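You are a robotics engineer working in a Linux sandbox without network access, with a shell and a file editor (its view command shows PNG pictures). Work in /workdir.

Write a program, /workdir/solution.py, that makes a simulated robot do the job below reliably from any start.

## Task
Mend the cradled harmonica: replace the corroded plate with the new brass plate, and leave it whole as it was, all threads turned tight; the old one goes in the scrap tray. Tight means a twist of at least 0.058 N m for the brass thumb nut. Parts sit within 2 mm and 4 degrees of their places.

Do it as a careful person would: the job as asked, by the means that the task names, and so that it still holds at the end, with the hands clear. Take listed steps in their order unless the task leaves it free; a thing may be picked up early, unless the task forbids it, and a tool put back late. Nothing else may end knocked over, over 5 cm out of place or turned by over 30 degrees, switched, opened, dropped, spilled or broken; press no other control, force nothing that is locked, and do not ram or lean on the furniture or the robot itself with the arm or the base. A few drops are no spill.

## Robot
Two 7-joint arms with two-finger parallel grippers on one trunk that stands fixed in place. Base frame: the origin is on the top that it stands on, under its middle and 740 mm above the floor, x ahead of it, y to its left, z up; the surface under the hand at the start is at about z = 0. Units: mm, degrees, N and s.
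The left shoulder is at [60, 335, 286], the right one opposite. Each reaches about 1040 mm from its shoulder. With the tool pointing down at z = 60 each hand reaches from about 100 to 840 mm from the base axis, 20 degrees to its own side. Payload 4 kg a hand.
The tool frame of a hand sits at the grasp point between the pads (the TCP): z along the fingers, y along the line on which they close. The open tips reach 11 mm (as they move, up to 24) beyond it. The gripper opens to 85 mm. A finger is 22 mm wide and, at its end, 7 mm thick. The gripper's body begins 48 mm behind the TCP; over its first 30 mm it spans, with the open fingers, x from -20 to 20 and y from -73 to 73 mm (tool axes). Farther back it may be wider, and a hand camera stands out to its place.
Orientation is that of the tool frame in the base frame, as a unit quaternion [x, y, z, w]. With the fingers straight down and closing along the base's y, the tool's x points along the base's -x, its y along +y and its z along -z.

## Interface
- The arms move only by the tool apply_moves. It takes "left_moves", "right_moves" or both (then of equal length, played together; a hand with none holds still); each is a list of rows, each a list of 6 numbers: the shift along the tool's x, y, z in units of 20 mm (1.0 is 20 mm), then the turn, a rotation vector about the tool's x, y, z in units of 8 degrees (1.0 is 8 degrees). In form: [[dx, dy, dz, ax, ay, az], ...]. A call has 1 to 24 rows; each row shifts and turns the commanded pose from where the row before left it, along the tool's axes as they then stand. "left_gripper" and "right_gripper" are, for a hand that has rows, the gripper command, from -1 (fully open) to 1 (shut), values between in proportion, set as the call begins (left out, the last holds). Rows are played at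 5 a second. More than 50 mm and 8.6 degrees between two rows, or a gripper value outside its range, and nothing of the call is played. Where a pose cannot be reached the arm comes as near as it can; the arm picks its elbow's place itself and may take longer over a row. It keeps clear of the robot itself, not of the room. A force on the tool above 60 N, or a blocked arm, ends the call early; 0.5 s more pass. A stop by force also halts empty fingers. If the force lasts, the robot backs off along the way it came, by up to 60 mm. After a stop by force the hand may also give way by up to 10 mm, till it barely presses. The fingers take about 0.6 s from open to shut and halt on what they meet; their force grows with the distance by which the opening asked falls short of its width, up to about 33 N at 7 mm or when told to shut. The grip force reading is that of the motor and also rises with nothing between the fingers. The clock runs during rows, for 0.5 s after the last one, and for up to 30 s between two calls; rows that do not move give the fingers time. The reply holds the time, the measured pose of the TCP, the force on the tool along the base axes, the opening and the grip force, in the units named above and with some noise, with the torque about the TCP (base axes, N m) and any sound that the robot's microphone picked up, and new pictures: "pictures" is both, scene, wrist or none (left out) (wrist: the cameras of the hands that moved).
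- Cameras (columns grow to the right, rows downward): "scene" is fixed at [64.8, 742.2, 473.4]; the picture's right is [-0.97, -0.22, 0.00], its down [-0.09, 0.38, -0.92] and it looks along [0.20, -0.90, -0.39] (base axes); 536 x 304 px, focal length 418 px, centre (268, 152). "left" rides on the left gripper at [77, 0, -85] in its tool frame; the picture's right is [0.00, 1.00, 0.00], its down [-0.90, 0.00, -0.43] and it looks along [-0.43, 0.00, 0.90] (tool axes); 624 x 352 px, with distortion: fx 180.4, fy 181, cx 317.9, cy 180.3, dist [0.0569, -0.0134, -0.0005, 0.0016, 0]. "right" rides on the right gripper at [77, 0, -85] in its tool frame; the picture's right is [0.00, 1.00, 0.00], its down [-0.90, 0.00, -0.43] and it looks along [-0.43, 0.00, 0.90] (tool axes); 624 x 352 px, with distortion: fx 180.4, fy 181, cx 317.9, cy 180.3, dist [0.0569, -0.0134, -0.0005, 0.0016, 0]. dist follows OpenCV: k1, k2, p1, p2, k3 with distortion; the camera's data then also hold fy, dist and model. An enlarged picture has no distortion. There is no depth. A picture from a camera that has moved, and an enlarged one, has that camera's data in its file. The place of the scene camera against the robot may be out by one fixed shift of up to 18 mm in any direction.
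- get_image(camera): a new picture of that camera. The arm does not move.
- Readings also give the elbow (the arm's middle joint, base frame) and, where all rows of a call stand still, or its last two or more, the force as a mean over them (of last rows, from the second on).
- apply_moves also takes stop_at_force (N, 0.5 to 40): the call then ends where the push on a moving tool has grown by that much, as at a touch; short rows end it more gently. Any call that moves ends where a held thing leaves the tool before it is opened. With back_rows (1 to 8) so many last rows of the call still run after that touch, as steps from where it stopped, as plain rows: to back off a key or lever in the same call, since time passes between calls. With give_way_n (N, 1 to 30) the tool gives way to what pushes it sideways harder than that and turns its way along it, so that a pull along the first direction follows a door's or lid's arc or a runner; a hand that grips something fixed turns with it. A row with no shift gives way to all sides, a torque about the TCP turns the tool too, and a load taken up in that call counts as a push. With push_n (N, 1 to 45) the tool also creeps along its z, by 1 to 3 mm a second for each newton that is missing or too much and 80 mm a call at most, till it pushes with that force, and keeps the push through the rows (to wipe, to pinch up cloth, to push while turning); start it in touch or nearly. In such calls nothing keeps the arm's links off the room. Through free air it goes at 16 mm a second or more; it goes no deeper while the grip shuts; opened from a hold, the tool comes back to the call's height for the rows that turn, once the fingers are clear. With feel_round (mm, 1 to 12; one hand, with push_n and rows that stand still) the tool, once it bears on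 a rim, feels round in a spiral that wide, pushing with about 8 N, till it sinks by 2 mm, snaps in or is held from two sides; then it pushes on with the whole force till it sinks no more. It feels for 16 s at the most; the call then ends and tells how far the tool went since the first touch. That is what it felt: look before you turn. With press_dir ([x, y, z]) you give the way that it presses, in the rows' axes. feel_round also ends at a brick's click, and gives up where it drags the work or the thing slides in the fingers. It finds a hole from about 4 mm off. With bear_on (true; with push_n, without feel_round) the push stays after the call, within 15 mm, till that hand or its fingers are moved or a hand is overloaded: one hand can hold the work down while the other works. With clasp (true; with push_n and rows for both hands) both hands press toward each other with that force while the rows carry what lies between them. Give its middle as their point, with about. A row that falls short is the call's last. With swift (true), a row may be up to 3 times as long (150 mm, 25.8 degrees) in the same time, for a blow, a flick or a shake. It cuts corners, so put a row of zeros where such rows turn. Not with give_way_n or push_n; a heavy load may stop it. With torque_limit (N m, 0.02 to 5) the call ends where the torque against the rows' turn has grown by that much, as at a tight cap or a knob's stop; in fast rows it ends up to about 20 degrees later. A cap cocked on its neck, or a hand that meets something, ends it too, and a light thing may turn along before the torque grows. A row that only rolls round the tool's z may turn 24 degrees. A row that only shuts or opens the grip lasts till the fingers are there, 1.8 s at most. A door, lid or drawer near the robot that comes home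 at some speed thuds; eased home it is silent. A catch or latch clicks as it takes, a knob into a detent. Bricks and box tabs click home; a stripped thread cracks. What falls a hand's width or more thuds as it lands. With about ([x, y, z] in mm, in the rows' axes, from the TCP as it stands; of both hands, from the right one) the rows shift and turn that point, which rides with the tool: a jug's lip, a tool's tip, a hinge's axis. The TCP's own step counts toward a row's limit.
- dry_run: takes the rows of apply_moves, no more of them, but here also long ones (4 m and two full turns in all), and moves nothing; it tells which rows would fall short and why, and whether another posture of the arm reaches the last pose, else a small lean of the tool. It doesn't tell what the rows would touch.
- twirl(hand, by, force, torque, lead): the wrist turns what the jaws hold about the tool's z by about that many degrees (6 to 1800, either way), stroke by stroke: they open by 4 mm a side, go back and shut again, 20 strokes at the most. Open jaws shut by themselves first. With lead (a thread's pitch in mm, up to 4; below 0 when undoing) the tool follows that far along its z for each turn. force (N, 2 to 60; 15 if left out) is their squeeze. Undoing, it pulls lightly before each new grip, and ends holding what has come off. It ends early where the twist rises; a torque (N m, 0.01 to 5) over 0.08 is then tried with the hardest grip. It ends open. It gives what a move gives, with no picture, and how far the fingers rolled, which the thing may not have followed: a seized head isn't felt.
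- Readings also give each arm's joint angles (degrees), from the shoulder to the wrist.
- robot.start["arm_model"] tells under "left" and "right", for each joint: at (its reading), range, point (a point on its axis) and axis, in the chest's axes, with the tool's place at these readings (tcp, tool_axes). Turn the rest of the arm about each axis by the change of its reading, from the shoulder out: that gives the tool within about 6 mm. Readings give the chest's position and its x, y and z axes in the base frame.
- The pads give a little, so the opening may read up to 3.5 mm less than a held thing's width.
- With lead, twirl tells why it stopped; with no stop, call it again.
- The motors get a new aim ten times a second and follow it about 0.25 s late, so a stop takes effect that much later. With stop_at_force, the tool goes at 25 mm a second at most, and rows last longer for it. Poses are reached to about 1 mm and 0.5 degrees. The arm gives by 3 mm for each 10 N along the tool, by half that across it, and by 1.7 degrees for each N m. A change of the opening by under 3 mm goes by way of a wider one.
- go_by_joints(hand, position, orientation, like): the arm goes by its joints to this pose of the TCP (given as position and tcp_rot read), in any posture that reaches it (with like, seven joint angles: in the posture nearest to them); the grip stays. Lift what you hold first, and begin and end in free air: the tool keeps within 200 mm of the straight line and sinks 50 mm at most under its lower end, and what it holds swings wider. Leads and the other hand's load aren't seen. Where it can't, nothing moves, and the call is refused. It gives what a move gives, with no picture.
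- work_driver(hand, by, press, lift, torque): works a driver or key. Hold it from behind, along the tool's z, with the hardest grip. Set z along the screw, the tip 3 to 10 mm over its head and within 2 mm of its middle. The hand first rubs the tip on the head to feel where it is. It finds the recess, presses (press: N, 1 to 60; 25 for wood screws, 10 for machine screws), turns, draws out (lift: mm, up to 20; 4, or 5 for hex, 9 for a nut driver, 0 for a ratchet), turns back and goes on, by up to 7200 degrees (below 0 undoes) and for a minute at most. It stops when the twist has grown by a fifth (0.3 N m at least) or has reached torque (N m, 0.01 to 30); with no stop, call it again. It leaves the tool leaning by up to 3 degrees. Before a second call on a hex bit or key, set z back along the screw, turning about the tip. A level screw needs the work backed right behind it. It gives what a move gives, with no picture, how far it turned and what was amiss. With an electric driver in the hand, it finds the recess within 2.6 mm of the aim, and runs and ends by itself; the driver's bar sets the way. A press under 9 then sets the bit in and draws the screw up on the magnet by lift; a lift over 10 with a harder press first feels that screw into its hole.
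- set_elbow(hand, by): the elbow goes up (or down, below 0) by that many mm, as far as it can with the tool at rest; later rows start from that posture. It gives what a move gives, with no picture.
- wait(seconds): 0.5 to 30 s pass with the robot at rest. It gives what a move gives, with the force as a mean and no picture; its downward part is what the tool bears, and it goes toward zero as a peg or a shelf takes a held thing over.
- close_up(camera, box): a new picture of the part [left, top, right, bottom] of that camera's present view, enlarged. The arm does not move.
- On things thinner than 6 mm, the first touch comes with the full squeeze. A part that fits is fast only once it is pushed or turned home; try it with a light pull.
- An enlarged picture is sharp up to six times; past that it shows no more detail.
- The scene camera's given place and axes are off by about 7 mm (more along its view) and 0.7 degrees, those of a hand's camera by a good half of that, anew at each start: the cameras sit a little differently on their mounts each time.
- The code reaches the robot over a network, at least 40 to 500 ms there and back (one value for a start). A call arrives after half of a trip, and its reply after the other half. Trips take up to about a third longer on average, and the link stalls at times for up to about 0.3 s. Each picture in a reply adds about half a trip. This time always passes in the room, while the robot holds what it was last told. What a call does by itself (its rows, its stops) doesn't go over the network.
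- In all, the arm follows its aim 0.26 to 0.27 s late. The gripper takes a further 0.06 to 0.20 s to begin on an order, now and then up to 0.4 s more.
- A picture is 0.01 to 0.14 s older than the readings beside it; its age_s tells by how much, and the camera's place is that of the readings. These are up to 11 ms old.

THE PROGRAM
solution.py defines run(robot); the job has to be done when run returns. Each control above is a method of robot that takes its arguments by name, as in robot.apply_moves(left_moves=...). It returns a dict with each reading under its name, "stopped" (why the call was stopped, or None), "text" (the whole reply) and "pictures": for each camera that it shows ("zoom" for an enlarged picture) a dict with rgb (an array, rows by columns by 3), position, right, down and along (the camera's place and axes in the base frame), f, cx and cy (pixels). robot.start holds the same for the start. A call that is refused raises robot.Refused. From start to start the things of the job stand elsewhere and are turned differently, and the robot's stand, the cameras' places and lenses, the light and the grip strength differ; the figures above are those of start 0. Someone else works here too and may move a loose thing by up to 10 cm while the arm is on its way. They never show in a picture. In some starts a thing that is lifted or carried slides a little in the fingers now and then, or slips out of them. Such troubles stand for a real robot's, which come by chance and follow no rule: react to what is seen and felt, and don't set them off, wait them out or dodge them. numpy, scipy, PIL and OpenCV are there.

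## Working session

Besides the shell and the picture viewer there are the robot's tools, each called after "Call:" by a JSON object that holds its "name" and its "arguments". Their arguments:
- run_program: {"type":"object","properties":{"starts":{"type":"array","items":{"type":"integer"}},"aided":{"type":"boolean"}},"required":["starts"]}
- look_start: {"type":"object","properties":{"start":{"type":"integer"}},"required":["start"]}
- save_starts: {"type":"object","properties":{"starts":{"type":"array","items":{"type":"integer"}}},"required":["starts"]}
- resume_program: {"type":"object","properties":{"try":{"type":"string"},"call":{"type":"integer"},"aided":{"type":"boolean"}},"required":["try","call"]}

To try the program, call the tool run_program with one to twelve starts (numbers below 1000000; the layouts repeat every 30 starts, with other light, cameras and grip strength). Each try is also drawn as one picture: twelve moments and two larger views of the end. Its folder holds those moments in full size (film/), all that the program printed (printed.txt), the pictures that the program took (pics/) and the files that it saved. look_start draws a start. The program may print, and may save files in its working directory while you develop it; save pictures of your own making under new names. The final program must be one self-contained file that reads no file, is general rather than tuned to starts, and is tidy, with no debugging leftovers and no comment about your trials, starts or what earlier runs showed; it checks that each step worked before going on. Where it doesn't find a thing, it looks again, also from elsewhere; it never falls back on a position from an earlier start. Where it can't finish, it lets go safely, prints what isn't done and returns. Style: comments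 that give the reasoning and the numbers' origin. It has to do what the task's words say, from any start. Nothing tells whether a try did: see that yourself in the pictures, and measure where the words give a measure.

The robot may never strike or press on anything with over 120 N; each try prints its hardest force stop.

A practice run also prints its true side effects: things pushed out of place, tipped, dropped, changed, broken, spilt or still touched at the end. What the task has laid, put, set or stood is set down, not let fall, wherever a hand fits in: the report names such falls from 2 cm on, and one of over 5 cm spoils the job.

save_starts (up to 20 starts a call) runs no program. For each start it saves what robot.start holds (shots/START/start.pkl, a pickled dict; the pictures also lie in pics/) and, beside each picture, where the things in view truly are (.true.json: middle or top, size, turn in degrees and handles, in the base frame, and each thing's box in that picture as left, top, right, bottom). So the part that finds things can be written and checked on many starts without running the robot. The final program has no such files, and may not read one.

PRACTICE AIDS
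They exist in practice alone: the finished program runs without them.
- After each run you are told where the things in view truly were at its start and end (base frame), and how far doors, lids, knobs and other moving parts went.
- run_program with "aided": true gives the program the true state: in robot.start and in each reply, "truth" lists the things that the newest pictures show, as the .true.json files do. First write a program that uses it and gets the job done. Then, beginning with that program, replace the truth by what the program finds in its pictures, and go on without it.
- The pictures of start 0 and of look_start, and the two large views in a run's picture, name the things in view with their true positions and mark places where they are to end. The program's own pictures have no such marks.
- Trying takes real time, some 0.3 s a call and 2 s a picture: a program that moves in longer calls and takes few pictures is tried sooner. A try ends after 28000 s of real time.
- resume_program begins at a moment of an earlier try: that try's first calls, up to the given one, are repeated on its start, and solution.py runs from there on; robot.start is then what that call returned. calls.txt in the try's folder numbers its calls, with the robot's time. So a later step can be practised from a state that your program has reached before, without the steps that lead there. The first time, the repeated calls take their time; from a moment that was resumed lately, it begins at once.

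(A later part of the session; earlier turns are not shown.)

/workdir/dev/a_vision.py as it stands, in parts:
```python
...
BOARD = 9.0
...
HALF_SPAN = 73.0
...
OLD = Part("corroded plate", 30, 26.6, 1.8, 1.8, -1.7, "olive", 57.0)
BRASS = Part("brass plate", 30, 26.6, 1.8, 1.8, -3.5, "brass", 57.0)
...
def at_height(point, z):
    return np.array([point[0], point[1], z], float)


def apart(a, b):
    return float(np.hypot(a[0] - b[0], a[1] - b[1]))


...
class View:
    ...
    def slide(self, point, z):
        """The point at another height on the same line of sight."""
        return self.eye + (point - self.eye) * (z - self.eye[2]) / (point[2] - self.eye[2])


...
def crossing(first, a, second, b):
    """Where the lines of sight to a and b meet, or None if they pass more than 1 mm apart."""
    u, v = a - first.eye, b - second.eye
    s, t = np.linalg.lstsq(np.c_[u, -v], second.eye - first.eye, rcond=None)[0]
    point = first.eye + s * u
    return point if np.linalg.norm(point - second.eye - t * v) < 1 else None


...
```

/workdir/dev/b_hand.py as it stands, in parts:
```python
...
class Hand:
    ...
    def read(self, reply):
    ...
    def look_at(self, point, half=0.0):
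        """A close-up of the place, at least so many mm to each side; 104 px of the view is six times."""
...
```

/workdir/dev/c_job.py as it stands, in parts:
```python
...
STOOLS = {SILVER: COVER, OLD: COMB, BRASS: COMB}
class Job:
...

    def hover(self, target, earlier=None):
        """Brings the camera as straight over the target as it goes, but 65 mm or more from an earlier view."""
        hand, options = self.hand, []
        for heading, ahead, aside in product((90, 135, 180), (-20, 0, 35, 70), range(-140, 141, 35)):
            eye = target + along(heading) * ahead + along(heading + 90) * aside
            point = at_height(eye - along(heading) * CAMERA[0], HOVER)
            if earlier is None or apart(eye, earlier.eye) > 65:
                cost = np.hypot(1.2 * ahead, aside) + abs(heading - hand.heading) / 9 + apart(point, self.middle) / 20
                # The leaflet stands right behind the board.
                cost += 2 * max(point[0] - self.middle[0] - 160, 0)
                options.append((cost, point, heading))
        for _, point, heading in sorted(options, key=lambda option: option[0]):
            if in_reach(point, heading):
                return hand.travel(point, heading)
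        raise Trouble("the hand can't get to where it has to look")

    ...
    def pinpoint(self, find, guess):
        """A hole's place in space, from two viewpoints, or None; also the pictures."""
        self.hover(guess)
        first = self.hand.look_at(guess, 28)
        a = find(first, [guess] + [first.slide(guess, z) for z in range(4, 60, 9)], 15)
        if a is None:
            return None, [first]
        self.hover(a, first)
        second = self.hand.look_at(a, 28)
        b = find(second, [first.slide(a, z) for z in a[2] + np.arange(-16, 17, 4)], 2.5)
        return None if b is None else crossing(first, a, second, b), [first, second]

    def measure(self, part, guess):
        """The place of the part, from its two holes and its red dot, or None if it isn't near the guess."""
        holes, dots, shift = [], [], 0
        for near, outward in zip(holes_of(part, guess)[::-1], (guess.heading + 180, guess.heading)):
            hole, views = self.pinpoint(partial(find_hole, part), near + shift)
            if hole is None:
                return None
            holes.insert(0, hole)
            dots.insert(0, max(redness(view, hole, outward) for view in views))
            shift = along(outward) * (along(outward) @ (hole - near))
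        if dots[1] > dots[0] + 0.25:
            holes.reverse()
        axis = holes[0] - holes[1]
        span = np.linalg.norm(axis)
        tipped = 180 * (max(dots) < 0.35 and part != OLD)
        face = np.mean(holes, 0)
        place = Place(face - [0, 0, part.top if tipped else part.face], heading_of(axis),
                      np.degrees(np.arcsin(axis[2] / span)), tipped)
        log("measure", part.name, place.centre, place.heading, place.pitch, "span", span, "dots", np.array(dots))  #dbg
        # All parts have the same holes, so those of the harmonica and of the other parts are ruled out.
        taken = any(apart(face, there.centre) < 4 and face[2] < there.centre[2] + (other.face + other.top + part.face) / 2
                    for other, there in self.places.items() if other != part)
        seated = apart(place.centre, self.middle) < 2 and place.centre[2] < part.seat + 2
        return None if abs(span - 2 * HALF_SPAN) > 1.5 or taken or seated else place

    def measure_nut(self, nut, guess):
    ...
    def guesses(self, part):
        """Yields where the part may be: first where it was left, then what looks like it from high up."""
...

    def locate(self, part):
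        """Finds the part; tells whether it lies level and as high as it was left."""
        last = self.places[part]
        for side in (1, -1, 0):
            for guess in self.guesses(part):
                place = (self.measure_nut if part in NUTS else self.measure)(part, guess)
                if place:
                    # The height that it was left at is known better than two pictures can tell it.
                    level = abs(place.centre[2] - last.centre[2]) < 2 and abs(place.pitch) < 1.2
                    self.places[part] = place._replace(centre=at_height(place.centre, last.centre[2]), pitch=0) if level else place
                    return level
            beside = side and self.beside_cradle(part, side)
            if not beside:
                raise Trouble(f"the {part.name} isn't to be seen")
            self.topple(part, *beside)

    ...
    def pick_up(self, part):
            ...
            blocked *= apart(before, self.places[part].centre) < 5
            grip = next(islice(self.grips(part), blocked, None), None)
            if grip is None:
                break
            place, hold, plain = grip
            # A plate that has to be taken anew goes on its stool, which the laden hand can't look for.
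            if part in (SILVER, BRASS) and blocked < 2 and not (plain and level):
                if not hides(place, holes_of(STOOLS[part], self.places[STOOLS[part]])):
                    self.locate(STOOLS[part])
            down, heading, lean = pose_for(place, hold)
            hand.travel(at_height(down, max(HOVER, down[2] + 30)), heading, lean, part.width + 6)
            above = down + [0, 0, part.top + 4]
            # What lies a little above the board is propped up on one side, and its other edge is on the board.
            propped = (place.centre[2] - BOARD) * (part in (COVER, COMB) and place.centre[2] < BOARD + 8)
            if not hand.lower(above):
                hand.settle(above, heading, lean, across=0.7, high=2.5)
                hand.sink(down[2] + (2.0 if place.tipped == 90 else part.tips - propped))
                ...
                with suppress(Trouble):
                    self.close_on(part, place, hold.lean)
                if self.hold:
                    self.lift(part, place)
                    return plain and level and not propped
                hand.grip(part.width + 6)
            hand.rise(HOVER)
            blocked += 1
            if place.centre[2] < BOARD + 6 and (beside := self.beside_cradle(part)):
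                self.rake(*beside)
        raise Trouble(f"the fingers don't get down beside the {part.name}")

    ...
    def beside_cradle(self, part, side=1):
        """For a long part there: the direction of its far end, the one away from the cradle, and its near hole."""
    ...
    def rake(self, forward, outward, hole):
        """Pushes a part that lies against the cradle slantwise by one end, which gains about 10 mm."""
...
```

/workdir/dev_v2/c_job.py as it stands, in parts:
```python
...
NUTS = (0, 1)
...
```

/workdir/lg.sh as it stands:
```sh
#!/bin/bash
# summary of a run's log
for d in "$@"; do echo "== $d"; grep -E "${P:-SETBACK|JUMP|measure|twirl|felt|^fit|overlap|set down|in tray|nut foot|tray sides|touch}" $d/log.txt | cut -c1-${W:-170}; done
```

```bash
cd /workdir; sed -n 420,802p dev/c_job.py
```

```text
    def set_down(self, part, place, clearance=8.0, force=2.5):
        """Carries what is held there, sinks till it rests and lets go."""
        hand = self.hand
        point, heading, lean = pose_for(place, self.hold)
        hand.travel(at_height(point, max(hand.p[2], point[2] + clearance)), heading, lean)
        hand.lower(point + [0, 0, clearance])
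        hand.sink(point[2] - place.centre[2] - 3, force)
        log("set down", part.name, hand.p[2] - point[2])  #dbg
        self.places[part] = place
        hand.grip(hand.width + 4.5)
        self.hold = None
        hand.move(hand.p + [0, 0, 10], step=5)

    def parking(self, part):
        """Where a part waits. A plate goes on a thicker part, so that the fingertips get below it."""
        if part not in STOOLS:
            return self.spots[part]
        under = self.places[STOOLS[part]]
        return under._replace(centre=under.centre + [0, 0, STOOLS[part].top])

    def park(self, part):
        if part in self.places:
            self.pick_up(part)
        else:
            if part not in STOOLS:
                self.plan_spots()
            self.lift_off(part)
        self.set_down(part, self.parking(part))

    def tip(self, nut):
        """Gives the held nut a quarter turn: it is taken anew leaning one way and put down leaning the other."""
        hand = self.hand
        back, ahead = (Hold([0, 0, 6.6] - facing(0, lean).apply([-6.5, 0, 20]), lean) for lean in (50, -35))
        benches = [Place(at_height(self.middle + [85, -y, 0], BOARD), 90) for y in (0, 30, 60)]
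        bench = next((at for at in benches if in_reach(*pose_for(at, ahead))), benches[-1])
        self.set_down(nut, bench)
        point, heading, lean = pose_for(bench, back)
        hand.rise(HOVER)
        hand.travel(point + [0, 0, 20], heading, lean, nut.width + 6)
        hand.settle(point + [0, 0, 20], heading, lean, high=2.5)
        hand.sink(point[2] - 3)
        log("tip grip", hand.p - point)  #dbg
        self.close_on(nut, bench, lean)
        self.hold = ahead
        self.set_down(nut, bench, 14)

    def turn_over(self, part):
        """The left hand takes the held part by its end, rolls half a turn and gives it back."""
        hand, left = self.hand, self.left
        axis, up = frame(MEETING).apply([[1, 0, 0], [0, 0, 1]])
        end = MEETING.centre + up * part.top / 2 + axis * (LENGTH / 2 - 5)
        grasp, rolled = (90, -70, LEFT_POSTURE + [-12]), (-90, 70, LEFT_POSTURE + [168])
        point, heading, lean = pose_for(MEETING, self.hold)
        hand.travel(point - 60 * axis, heading, lean)
        try:
            left.swing(end + 80 * axis, *grasp)
            hand.move(point, heading, lean, still=1)
            left.swing(end, *grasp)
            left.grip(part.width - 7)
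            if left.width < part.width - 3:
                raise Trouble(f"the left hand missed the {part.name}")
            hand.grip(part.width + 20)
            hand.move(point + 45 * up, heading, lean)
            hand.move(point + 45 * up - 70 * axis, heading, lean)
            with suppress(Stopped):
                left.swing(end, *rolled)
                grasp = rolled
            state(self)  #dbg
            hand.move(point + 45 * up, heading, lean)
            hand.move(*pose_for(MEETING, Hold(np.array([0, 0, tip_reach(part.width) - 7]), 0.0)), step=10, still=1)
            self.close_on(part, MEETING, 0.0)
        finally:
            if not hand.held_width and abs(left.width - part.width) < 3:
                left.lower(left.p - [0, 0, 100])
            left.grip(85)
            left.swing(end + 80 * axis, *grasp)
            left.swing(*LEFT_REST)
        self.set_down(part, self.parking(part), 16)

    def beside_cradle(self, part, side=1):
        """For a long part there: the direction of its far end, the one away from the cradle, and its near hole."""
        place, axes = self.places[part], frame(Place(self.middle, self.heading))
        ahead, aside, _ = axes.inv().apply(place.centre - self.middle)
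        if part in NUTS or abs(ahead) > LENGTH or abs(aside) > 55:
            return None
        forward, outward = axes.apply(np.diag(np.copysign(1, [-ahead, side * aside, 0]))[:2])
        return forward, outward, min(holes_of(part, place), key=lambda hole: hole @ forward)

    def rake(self, forward, outward, hole):
        """Pushes a part that lies against the cradle slantwise by one end, which gains about 10 mm."""
        self.touch(hole - 24 * forward + max(35 - (hole - self.middle) @ outward, 0) * outward, self.heading, STUD_TIP - 4, -4)
        self.hand.sweep(6 * forward)
        self.hand.sweep(50 * forward + 28 * outward)
        log("RAKE")  #dbg
        state(self)  #dbg
        self.hand.rise(HOVER)

    def topple(self, part, forward, outward, hole):
        """Lays flat what may stand on edge beside the cradle, by a stroke from the harmonica's axis outward."""
        hand, across, start = self.hand, self.heading + 90, at_height(self.middle, OLD.seat + OLD.top + 3)
        if part != COMB:
            self.touch(self.middle + 30.5 * outward + ((hole - self.middle) @ forward - 31) * forward, across, STUD_TIP - 4, -4)
            hand.sweep(((self.middle - hand.p) @ forward - 58) * forward)
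            start = at_height(self.middle + 103 * forward, BOARD + NUT_HEIGHT + 2)
        self.touch(start - 3 * outward, across, STUD_TIP - 4, start[2])
        with suppress(Stopped):
            hand.move(hand.p + (75 if part == COMB else 48) * outward, step=8)
        log("TOPPLE", part.name, outward)  #dbg
        state(self)  #dbg
        hand.rise(HOVER)

    def take(self, part):
        """Gets the part into the upright hand, by its middle and the right way up; till then it takes it anew."""
        for _ in range(6):
            plain, tipped = self.pick_up(part), self.places[part].tipped
            if tipped and part in NUTS:
                self.tip(part)
            elif not plain:
                self.set_down(part, self.parking(part))
            elif tipped:
                self.turn_over(part)
            else:
                return
        raise Trouble(f"the {part.name} can't be got straight into the hand")

    # ------------------------------------------------------------ the plates, the comb and the cover

    def in_tray(self):
        """The plate's place on the tray's floor, tilted if the hand gets there in no other way."""
        for pitch in (0, -4, 4, -8, 8, -12, 12, -16, 16, -22, 22):
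            place = Place(self.tray.centre - [0, 0, 16], toward(self.tray.heading, self.hand.heading), pitch)
            if all(in_reach(*pose_for(place._replace(centre=place.centre + [0, 0, up]), self.hold)) for up in (0, 55)):
                return place
        raise Trouble("the scrap tray is out of reach")

    def lies_in_tray(self, part, view):
        """Whether the plate shows in the tray with its corners inside the rim (194 by 64 mm)."""
        (score, box), = find_boxes(view, self.tray.centre, 30, [self.tray.centre[2] - 14], (LENGTH, part.width), part.colour, 1)
        corners = box.centre + frame(box).apply([[x * LENGTH / 2, y * part.width / 2, 0] for x, y in product((-1, 1), (-1, 1))])
        inside = np.abs(frame(self.tray).inv().apply(corners - self.tray.centre))[:, :2]
        log("in tray", score, inside.max(0))  #dbg
        return score > 0.5 and (inside < [97, 32]).all()

    def scrap(self, part):
        """Lays the old plate in the tray, unless it lies there."""
        hand, view = self.hand, self.locate_tray()
        if part not in self.places:
            self.lift_off(part)
        elif self.lies_in_tray(part, view):
            return
        else:
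            self.pick_up(part)
        goal = self.in_tray()
        dip = LENGTH / 2 * abs(np.sin(np.radians(goal.pitch)))
        hand.travel(*pose_for(goal._replace(centre=at_height(goal.centre, part.carry + dip)), self.hold))
        if not tray_is_at(hand.look(), self.tray):
            raise Trouble("the scrap tray isn't where it was")
        self.set_down(part, goal, 20 + dip, 5 if goal.pitch else 2.5)
        # Open fingers nearly fill the tray's width and could take it along.
        hand.grip(20)
        if not self.lies_in_tray(part, self.locate_tray()):
            raise Trouble(f"the {part.name} isn't in the tray")

    def holes_in_hand(self, part):
        """The held part's holes in the tool's axes. Their distance shows whether it has tilted."""
        hand = self.hand
        guesses = [hand.p + hand.turn.apply([x, 0, self.hold.shift[2] - part.face]) for x in (HALF_SPAN, -HALF_SPAN)]
        holes = [find_hole(part, hand.look_at(guess), [guess], 8) for guess in guesses]
        if holes[0] is None or holes[1] is None or abs(apart(*holes) - 2 * HALF_SPAN) > 2.8:
            raise Trouble(f"the {part.name} has slid in the fingers")
        log("in hand", hand.turn.inv().apply(np.array(holes) - hand.p).ravel(), "span", apart(*holes))  #dbg
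        return hand.turn.inv().apply(np.array(holes) - hand.p)

    def install(self, part):
        """Lowers a part over the studs."""
        hand = self.hand
        if part not in self.places:
            return
        # The part may have fallen so that it hides a stud; they are sighted again once it is in the hand.
        with suppress(Lost):
            self.measure_studs()
        self.take(part)
        depth = self.hold.shift[2]
        for attempt in range(4):
            before = self.studs[0].copy()
            self.sight_stud(0, part.carry + depth)
            if attempt or apart(before, self.studs[0]) > 0.7:
                self.measure_studs(part.carry + depth)
            near, far = self.holes_in_hand(part)
            heading = self.heading + np.degrees(np.arctan2(near[1] - far[1], 2 * HALF_SPAN))
            inside = near - (near - far) / np.linalg.norm(near - far) * HALF_SPAN
            point = at_height(self.middle - facing(heading).apply(inside), part.carry - 1.5 + depth)
            hand.move(at_height(point, hand.p[2]), heading, step=8)
            hand.settle(point, heading, across=0.4, high=1.2, askew=0.3)
            hand.sink(part.seat + depth - 3)
            log("fit", part.name, hand.p[2] - depth - part.seat, (hand.p - point)[:2])  #dbg
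            if 1.3 < hand.p[2] - depth - part.seat < 6:
                hand.rub()
                log("rubbed", hand.p[2] - depth - part.seat)  #dbg
            if hand.p[2] - depth < part.seat + 1.3:
                hand.grip(part.width + 8)
                self.hold = None
                del self.places[part]
                state(self)  #dbg
                return
            if not self.comes_free(part, part.carry + depth - hand.p[2]):
                break
        raise Trouble(f"the {part.name} doesn't go over the studs")

    # ------------------------------------------------------------ the nuts

    def regrip(self, nut, heading, squeeze=9):
        """Lets go, rolls back to the heading and takes hold again round the stud's axis."""
        hand, point = self.hand, at_height(self.studs[NUTS.index(nut)], NUT_TIPS + tip_reach(14))
        hand.held_width = None
        if abs(hand.heading - heading) > 5:
            # The open fingers sweep over the cover's hump and would throw the harmonica out of its cradle.
            if hand.p[2] < point[2] - 0.8:
                hand.grip(21)
                hand.draw_up(point[2] - 0.5, 1.5)
            hand.roll(hand.heading - heading, 21)
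        hand.settle(point, heading, askew=1.5)
        hand.grip(squeeze)
        if not 11.5 < hand.width < 15.5:
            raise Trouble(f"the fingers missed the {nut.name}")

    def reach_for(self, nut, heading):
        """Brings the open fingers over a nut that sits on its stud."""
        end = NUTS.index(nut)
        self.sight_stud(end)
        self.hand.travel(at_height(self.studs[end], HOVER), heading, width=22)

    def unscrew(self, nut):
        hand = self.hand
        if nut in self.places:
            return self.park(nut)
        self.plan_spots()
        self.reach_for(nut, 90 - SWING)
        for stroke in range(12):
            self.regrip(nut, 90 - SWING, 9 if stroke else 0)
            hand.roll(-2 * SWING)
            if stroke < 6:
                continue
            hand.held_width, self.hold = hand.width, Hold(np.array([0, 0, hand.p[2] - NUT_FREE]), 0.0)
            if self.comes_free(nut, 4):
                hand.draw_up(nut.carry + self.hold.shift[2])
                return self.set_down(nut, self.parking(nut))
            # A nut that has dropped back onto its stud hangs on the thread's end till it is run on a little.
            self.hold = hand.held_width = None
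            hand.roll(90)
        raise Trouble(f"the {nut.name} doesn't come off")

    def start_nut(self, nut):
        """Sets the held nut on its stud and gives it the first turn, pressing lightly."""
        hand, end, depth, heading = self.hand, NUTS.index(nut), self.hold.shift[2], 90 + SWING
        for _ in range(4):
            self.sight_stud(end, nut.carry + depth)
            guess = hand.p + hand.turn.apply([0, 0, depth - nut.top])
            hole = find_ring(NUT_RINGS[:1], hand.look_at(guess), [guess], 6)
            if hole is None or apart(hole, guess) > 2.5:
                raise Trouble(f"the {nut.name} has slid in the fingers")
            inside = hand.turn.inv().apply(hole - hand.p)
            point = at_height(self.studs[end] - facing(heading).apply(inside), STUD_TIP + 3 + depth)
            hand.travel(at_height(point, hand.p[2]), heading)
            hand.settle(point, heading, across=0.35, high=1.2)
            hand.sink(NUT_FREE + depth - 6)
            log("nut foot", hand.p[2] - depth, (hand.p - point)[:2], "inside", inside)  #dbg
            hand.roll(2 * SWING, push_n=2, about=inside.tolist())
            if not self.comes_free(nut, 4):
                self.hold = None
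                del self.places[nut]
                return
            hand.draw_up(nut.carry + depth)
        raise Trouble(f"the {nut.name} doesn't go onto its stud")

    def screw_on(self, nut):
        hand = self.hand
        if nut in self.places:
            self.take(nut)
            self.start_nut(nut)
        else:
            self.reach_for(nut, 90 + SWING)
        for _ in range(9):
            self.regrip(nut, 90 + SWING)
            if hand.roll(2 * SWING, torque_limit=0.06):
                break
        state(self)  #dbg
        self.regrip(nut, 180)
        for _ in range(4):
            reply = hand.twirl(by=360, force=60, torque=TWIST)
            state(self)  #dbg
            if "twist" in (reply["stopped"] or "") and abs(reply["fingers rolled"]) < 25:
                break
        else:
            raise Trouble(f"the {nut.name} doesn't get tight")
        hand.grip(24)
        top = self.feel(self.studs[NUTS.index(nut)], NUT_FREE + nut.top, nut.seat)
        if top is None or abs(top - nut.seat - nut.top) > 1.2:
            raise Trouble(f"the {nut.name} isn't down on the cover")

    # ------------------------------------------------------------ the whole

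    def let_go(self, part):
        """Frees the hand: what it holds goes to its waiting place, or else is put down where it is."""
        hand = self.hand
        with suppress(Trouble):
            # What has tilted in the fingers hangs lower, so it is carried higher.
            if self.hold and hand.held_width and self.comes_free(part, 3):
                hand.draw_up(part.carry + 8 + self.hold.shift[2])
                self.set_down(part, self.parking(part))
        with suppress(Slipped):
            if self.hold and hand.held_width:
                hand.sink(self.hold.shift[2] - 3)
        if self.hold or hand.p[2] < HOVER - 5:
            hand.grip(hand.width + 6)
        if self.hold:
            under = hand.p - frame(Place(hand.p, hand.heading)).apply(self.hold.shift)
            self.places[part], self.hold = Place(at_height(under, BOARD), heading_of(along(hand.heading))), None
        hand.rise(HOVER)

    def recover(self, part, trouble):
        """Gets the hand free after a setback and notes where things are to be looked for."""
        self.let_go(part)
        if isinstance(trouble, Lost):
            with suppress(Trouble):
                return self.find_harmonica(self.middle, 130, self.heading, self.confirm_studs)
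        # A part that wasn't to be had from the studs may have come along with the one above it.
        if part not in NUTS:
            self.places.setdefault(part, Place(at_height(self.middle, BOARD), self.heading))
        if part in self.places and self.fell_home(part):
            del self.places[part]

    def fell_home(self, part):
        """What slips out right over the studs may simply have slid back down them."""
        home = self.studs[NUTS.index(part)] if part in NUTS else self.middle
        if apart(self.places[part].centre, home) > 6:
            return False
        if part in NUTS:
            self.locate(part)
            return apart(self.places[part].centre, home) < 1.2 and self.places[part].centre[2] < STUD_TIP - 1
        top = self.feel(home, STUD_TIP + part.top, part.seat - 2)
        return top is not None and abs(top - part.seat - part.top) < 0.9

    def persist(self, step, part):
        for _ in range(6):
            try:
                step(part)
                self.hand.rise(HOVER)
                return True
            except Trouble as trouble:
                print(f"{part.name}: {trouble}")
                log("SETBACK", step.__name__, part.name, trouble)  #dbg
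                state(self)  #dbg
                with suppress(Trouble):
                    self.recover(part, trouble)
        return False

    def mend(self):
        steps = ([("unscrew", self.unscrew, nut) for nut in NUTS[::-1]]
                 + [("take off", self.park, part) for part in (COVER, SILVER, COMB)]
                 + [("scrap", self.scrap, OLD)]
                 + [("put on", self.install, part) for part in (BRASS, COMB, SILVER, COVER)]
                 + [("tighten", self.screw_on, nut) for nut in NUTS[::-1]]
                 + [("check on", self.scrap, OLD)])
        try:
            self.get_ready()
            while steps:
                # Once the old plate is off, the rest doesn't depend on it, and the last step comes back to it.
                verb, step, part = steps[0]
                if not self.persist(step, part) and not (verb == "scrap" and OLD in self.places):
                    raise Trouble(f"six tries with the {part.name} failed")
                steps.pop(0)
            print("The harmonica is mended and the corroded plate is in the tray.")
        except (Trouble, self.robot.Refused) as trouble:
            print(f"Stopped: {trouble}. Not done:", ", ".join(f"{verb} the {part.name}" for verb, _, part in steps))
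            with suppress(Trouble, self.robot.Refused):
                self.let_go(steps[0][2])
                self.hand.rise(HOVER + 60)


def run(robot):
    robot = Logged(robot)  #dbg
    Job(robot).mend()
```

```bash
cd /workdir; cp -r dev dev_v7; python3 - <<'EOF'
import re
p='dev/c_job.py'; s=open(p).read()
def rep(a,b):
    global s
    assert s.count(a)==1,(s.count(a),a)
    s=s.replace(a,b)
rep('''    def hover(self, target, earlier=None):
        """Brings the camera as straight over the target as it goes, but 65 mm or more from an earlier view."""''',
'''    def hover(self, target, earlier=()):
        """Brings the camera as straight over the target as it goes, but 65 mm or more from the earlier views."""''')
rep('''            if earlier is None or apart(eye, earlier.eye) > 65:''','''            if all(apart(eye, view.eye) > 65 for view in earlier):''')
rep('''        if a is None:
            return None, [first]
        self.hover(a, first)
        second = self.hand.look_at(a, 28)
        b = find(second, [first.slide(a, z) for z in a[2] + np.arange(-16, 17, 4)], 2.5)
        return None if b is None else crossing(first, a, second, b), [first, second]
''','''        views = [first]
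        # A part that lies tilted shows its hole only to the side that it faces.
        while a is not None and len(views) < 3:
            self.hover(a, views)
            views.append(self.hand.look_at(a, 28))
            b = find(views[-1], [first.slide(a, z) for z in a[2] + np.arange(-16, 17, 4)], 2.5)
            if b is not None:
                return crossing(first, a, views[-1], b), [first, views[-1]]
        return None, views
''')
rep('''    def locate(self, part):
        """Finds the part; tells whether it lies level and as high as it was left."""
        last = self.places[part]
        for side in (1, -1, 0):
            for guess in self.guesses(part):
                place = (self.measure_nut if part in NUTS else self.measure)(part, guess)
                if place:
                    # The height that it was left at is known better than two pictures can tell it.
                    level = abs(place.centre[2] - last.centre[2]) < 2 and abs(place.pitch) < 1.2
                    self.places[part] = place._replace(centre=at_height(place.centre, last.centre[2]), pitch=0) if level else place
                    return level
            beside = side and self.beside_cradle(part, side)
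''','''    def look_for(self, part):
        """Notes where the part is. Tells whether it lies level and as high as it was left, or None if it isn't seen."""
        last = self.places[part]
        for guess in self.guesses(part):
            place = (self.measure_nut if part in NUTS else self.measure)(part, guess)
            if place:
                # The height that it was left at is known better than two pictures can tell it.
                level = abs(place.centre[2] - last.centre[2]) < 2 and abs(place.pitch) < 1.2
                self.places[part] = place._replace(centre=at_height(place.centre, last.centre[2]), pitch=0) if level else place
                return level
        return None

    def locate(self, part):
        """Like look_for, but what doesn't show its holes beside the cradle is taken to stand on edge there."""
        for side in (1, -1, 0):
            level = self.look_for(part)
            if level is not None:
                return level
            beside = side and self.beside_cradle(part, side)
''')
rep('''                    self.locate(STOOLS[part])''','''                    self.look_for(STOOLS[part])''')
rep('''            if place.centre[2] < BOARD + 6 and (beside := self.beside_cradle(part)):
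                self.rake(*beside)
''','''            # What juts out past the cradle's end can be taken there, so the other grips come first.
            alongside = apart(place.centre, self.middle) < 75 or blocked > 4
            if alongside and place.centre[2] < BOARD + 6 and (beside := self.beside_cradle(part)):
                self.rake(*beside)
''')
open(p,'w').write(s)
EOF
sed -i 's/^LIMIT = .*/LIMIT = 1500/' dev/x11.py; ./build.sh dev/x11.py
```

```text
built
```

Call:
{"name": "run_program", "arguments": {"starts": [19,5], "aided": true}}

```text
start 19: the program ran to its end; ended at 1045 s after 526 calls; force stops 0; side effects: none; picture: runs/054_start19/film.png
truly, at the start (base frame, mm): brass plate middle [212.0, -120.0, 18.0], turned -90.0 degrees; wooden comb middle [217.0, 95.0, 33.0], turned -90.0 degrees; silver plate middle [217.0, 95.0, 39.0], turned -90.0 degrees; top cover middle [217.0, 95.0, 43.0], turned -90.0 degrees; brass thumb nut middle [217.0, 168.0, 47.0], turned -90.0 degrees; brass thumb nut middle [217.0, 22.0, 47.0], turned -90.0 degrees; corroded plate middle [217.0, 95.0, 28.0], turned -90.0 degrees; harp scrap top [317.0, -115.0, 13.0], turned -90.0 degrees; scrap tray middle [317.0, -115.0, 19.0], turned -90.0 degrees; harmonica leaflet middle [488.0, 171.0, 133.0], turned -91.0 degrees; blue plug middle [459.0, -278.0, 6.0], turned -90.0 degrees; blue patch lead middle [362.0, -301.0, 3.0]; blue plug middle [459.0, -324.0, 6.0], turned -90.0 degrees; red plug middle [459.0, 468.0, 6.0], turned -90.0 degrees; trackball ball middle [231.0, -315.0, 31.0], turned 93.0 degrees; red plug middle [459.0, 514.0, 6.0], turned -90.0 degrees
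truly, at the end (base frame, mm): brass plate middle [217.0, 95.0, 28.0], turned -90.0 degrees; wooden comb middle [218.0, 95.0, 34.0], turned -90.0 degrees; silver plate middle [327.0, 143.0, 16.0], turned -90.0 degrees; top cover middle [327.0, 144.0, 12.0], turned -90.0 degrees; brass thumb nut middle [217.0, 212.0, 15.0], turned 157.0 degrees; brass thumb nut middle [219.0, -17.0, 15.0], turned 157.0 degrees; corroded plate middle [315.0, -119.0, 14.0], turned -90.0 degrees; harp scrap top [314.0, -116.0, 13.0], turned -92.0 degrees; lower cover middle [217.0, 95.0, 34.0], turned -90.0 degrees; repair board middle [262.0, 95.0, 13.0], turned -90.0 degrees; scrap tray middle [314.0, -116.0, 19.0], turned -92.0 degrees; harmonica leaflet middle [488.0, 171.0, 133.0], turned -91.0 degrees; red t-shirt middle [347.0, 683.0, 48.0]; white tub middle [325.0, 675.0, 43.0], turned -90.0 degrees; red patch lead middle [362.0, 492.0, 3.0]; red plug middle [459.0, 514.0, 6.0], turned -90.0 degrees
corroded plate: dropped
>> scrap corroded plate at [59, -132] -> [48, -131, 16] y-92 t4 took 225
brass plate: dropped
>> install brass plate at [-2, -160] -> [-2, -160, 19] y-90 t6 took 246
Stopped: END. Not done: put on the silver plate, put on the top cover, tighten the right nut, tighten the left nut, check on the corroded plate

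start 5: the program ran to its end; ended at 1469 s after 781 calls; force stops 0; side effects: none; picture: runs/054_start5/film.png
truly, at the start (base frame, mm): brass plate middle [262.0, -220.0, 18.0], turned -90.0 degrees; wooden comb middle [267.0, -5.0, 33.0], turned -90.0 degrees; silver plate middle [267.0, -5.0, 39.0], turned -90.0 degrees; top cover middle [267.0, -5.0, 43.0], turned -90.0 degrees; brass thumb nut middle [267.0, 68.0, 47.0], turned -90.0 degrees; brass thumb nut middle [267.0, -78.0, 47.0], turned -90.0 degrees; corroded plate middle [267.0, -5.0, 28.0], turned -90.0 degrees; harp scrap top [367.0, -215.0, 13.0], turned -90.0 degrees; harmonica leaflet middle [548.0, -74.0, 133.0], turned -88.0 degrees; scrap tray middle [367.0, -215.0, 19.0], turned -90.0 degrees; blue plug middle [509.0, -378.0, 6.0], turned -90.0 degrees; blue patch lead middle [412.0, -401.0, 3.0]; repair board middle [312.0, -5.0, 13.0], turned -90.0 degrees; blue plug middle [509.0, -423.0, 6.0], turned -90.0 degrees; lower cover middle [267.0, -5.0, 34.0], turned -90.0 degrees; trackball ball middle [283.0, -398.0, 31.0], turned 93.0 degrees
truly, at the end (base frame, mm): brass plate middle [267.0, -5.0, 28.0], turned -90.0 degrees; wooden comb middle [267.0, -5.0, 34.0], turned -90.0 degrees; silver plate middle [377.0, 43.0, 16.0], turned -90.0 degrees; top cover middle [375.0, 43.0, 12.0], turned -90.0 degrees; brass thumb nut middle [267.0, 118.0, 15.0], turned 157.0 degrees; brass thumb nut middle [268.0, -117.0, 15.0], turned 157.0 degrees; corroded plate middle [368.0, -218.0, 14.0], turned -95.0 degrees; harp scrap top [371.0, -215.0, 13.0], turned -91.0 degrees; lower cover middle [267.0, -5.0, 34.0], turned -90.0 degrees; repair board middle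 [312.0, -5.0, 13.0], turned -90.0 degrees; scrap tray middle [371.0, -215.0, 19.0], turned -91.0 degrees; harmonica leaflet middle [548.0, -74.0, 133.0], turned -88.0 degrees; red t-shirt middle [397.0, 583.0, 48.0]; white tub middle [375.0, 575.0, 43.0], turned -90.0 degrees; red patch lead middle [412.0, 392.0, 3.0]; trackball ball middle [283.0, -398.0, 31.0], turned 93.0 degrees
corroded plate: dropped
>> scrap corroded plate at [43, -103] -> [43, -103, 19] y-90 t1 took 224
brass plate: dropped
>> install brass plate at [27, -101] -> [29, -102, 18] y-89 t35 took 638
Stopped: END. Not done: put on the silver plate, put on the top cover, tighten the right nut, tighten the left nut, check on the corroded plate
```

```bash
cd /workdir; ls runs | tail -4; P="SETBACK|DROP|RAKE|TOPPLE|^measure|overlap|^grasp" W=140 ./lg.sh runs/054_start5 | tail -50
```

```text
053_start5
053_start7
054_start19
054_start5
grasp top cover 28.0 shift [-0.35  0.31 23.7 ] lean 0.0
grasp silver plate 30.0 shift [-0.34  0.49 20.  ] lean 0.0
grasp comb 27.9 shift [-0.73  0.81 25.4 ] lean 0.0
grasp corroded plate 30.1 shift [-0.01 -0.   21.9 ] lean 0.0
DROP corroded plate at [43, -103] -> [43, -103, 19] y-90 t1
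SETBACK scrap corroded plate dropped
measure corroded plate [ 311.59 -107.32   17.97] 90.095 1.309 span 146.024 dots [0.87 0.08]
overlap 0.0 1.309 -8.931
measure corroded plate [ 311.67 -107.38   18.41] 90.322 1.141 span 145.974 dots [0.83 0.05]
overlap -6.868 35 -2.448
measure corroded plate [ 311.6  -107.3    17.86] 90.137 1.147 span 145.988 dots [0.83 0.04]
overlap 35.0 0 0.275
measure corroded plate [ 311.6  -107.43   18.23] 90.273 1.563 span 146.137 dots [0.83 0.04]
overlap 28.132 36.563 2.266
grasp corroded plate 29.9 shift [27.33 -1.43 25.73] lean 35
measure brass plate [ 262.91 -219.64   16.53] 90.131 -0.052 span 145.808 dots [0.81 0.06]
measure comb [322.81  -0.62   9.03] 89.378 0.354 span 146.072 dots [0.57 0.09]
overlap 0.656 -6 5.422
grasp brass plate 29.9 shift [ 0.34 -0.39 20.9 ] lean -6
DROP brass plate at [27, -101] -> [29, -102, 18] y-89 t35
SETBACK install brass plate dropped
measure brass plate [ 364.28 -217.92   12.67] 87.422 -0.105 span 145.861 dots [0.73 0.1 ]
measure brass plate [ 364.29 -217.77   12.65] 87.296 0.061 span 146.064 dots [0.72 0.07]
TOPPLE brass plate [ 1. -0.  0.]
measure brass plate [304.51 -91.25  12.9 ] 92.905 -2.398 span 145.843 dots [0.66 0.06]
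overlap 0.0 -2.398 -10.823
measure brass plate [304.66 -91.21  13.32] 93.038 -2.473 span 146.234 dots [0.71 0.16]
overlap -6.868 32.527 -3.031
measure brass plate [304.73 -91.27  13.24] 93.021 -2.773 span 145.806 dots [0.68 0.16]
overlap -35.0 -2.773 -11.395
measure brass plate [304.84 -91.25  13.66] 92.941 -3.264 span 146.08 dots [0.69 0.15]
overlap -66.868 31.736 -2.993
measure brass plate [304.86 -91.39  12.91] 92.948 -2.747 span 145.941 dots [0.67 0.17]
overlap 35.0 -2.747 -13.696
RAKE
measure brass plate [304.67 -89.84  13.02] 92.681 -3.567 span 146.009 dots [0.73 0.17]
overlap -91.868 31.433 -1.433
RAKE
measure brass plate [304.33 -87.79  12.76] 92.595 -2.535 span 146.117 dots [0.7  0.17]
overlap -60.0 -2.535 -2.105
RAKE
measure brass plate [304.07 -87.3   13.22] 92.614 -3.023 span 145.988 dots [0.7  0.17]
overlap -41.868 31.977 5.67
grasp brass plate 29.9 shift [-41.93   0.23  21.7 ] lean 35
measure brass plate [325.93  -0.86  18.97] 85.31 -0.369 span 145.866 dots [0.73 0.13]
overlap 0.0 0 6.9
grasp brass plate 29.9 shift [-0.23 -0.19 18.5 ] lean 0
measure comb [326.62  -0.11   9.28] 87.396 -0.091 span 145.615 dots [0.65 0.09]
overlap 0.0 0 7.625
grasp comb 27.9 shift [ 0.03 -0.48 26.2 ] lean 0
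```

```bash
cd /workdir; python3 - <<'EOF'
p='dev/c_job.py'; s=open(p).read()
def rep(a,b):
    global s
    assert s.count(a)==1,(s.count(a),a)
    s=s.replace(a,b)
rep('''        return None if abs(span - 2 * HALF_SPAN) > 1.5 or taken or seated else place
''','''        # The old plate and the new one look most alike, and their places are the least well known.
        twin = self.places.get({OLD: BRASS, BRASS: OLD}.get(part))
        mixed_up = twin is not None and apart(place.centre, twin.centre) < 20
        return None if abs(span - 2 * HALF_SPAN) > 1.5 or taken or seated or mixed_up else place
''')
open(p,'w').write(s)
EOF
./build.sh
```

```text
built
```

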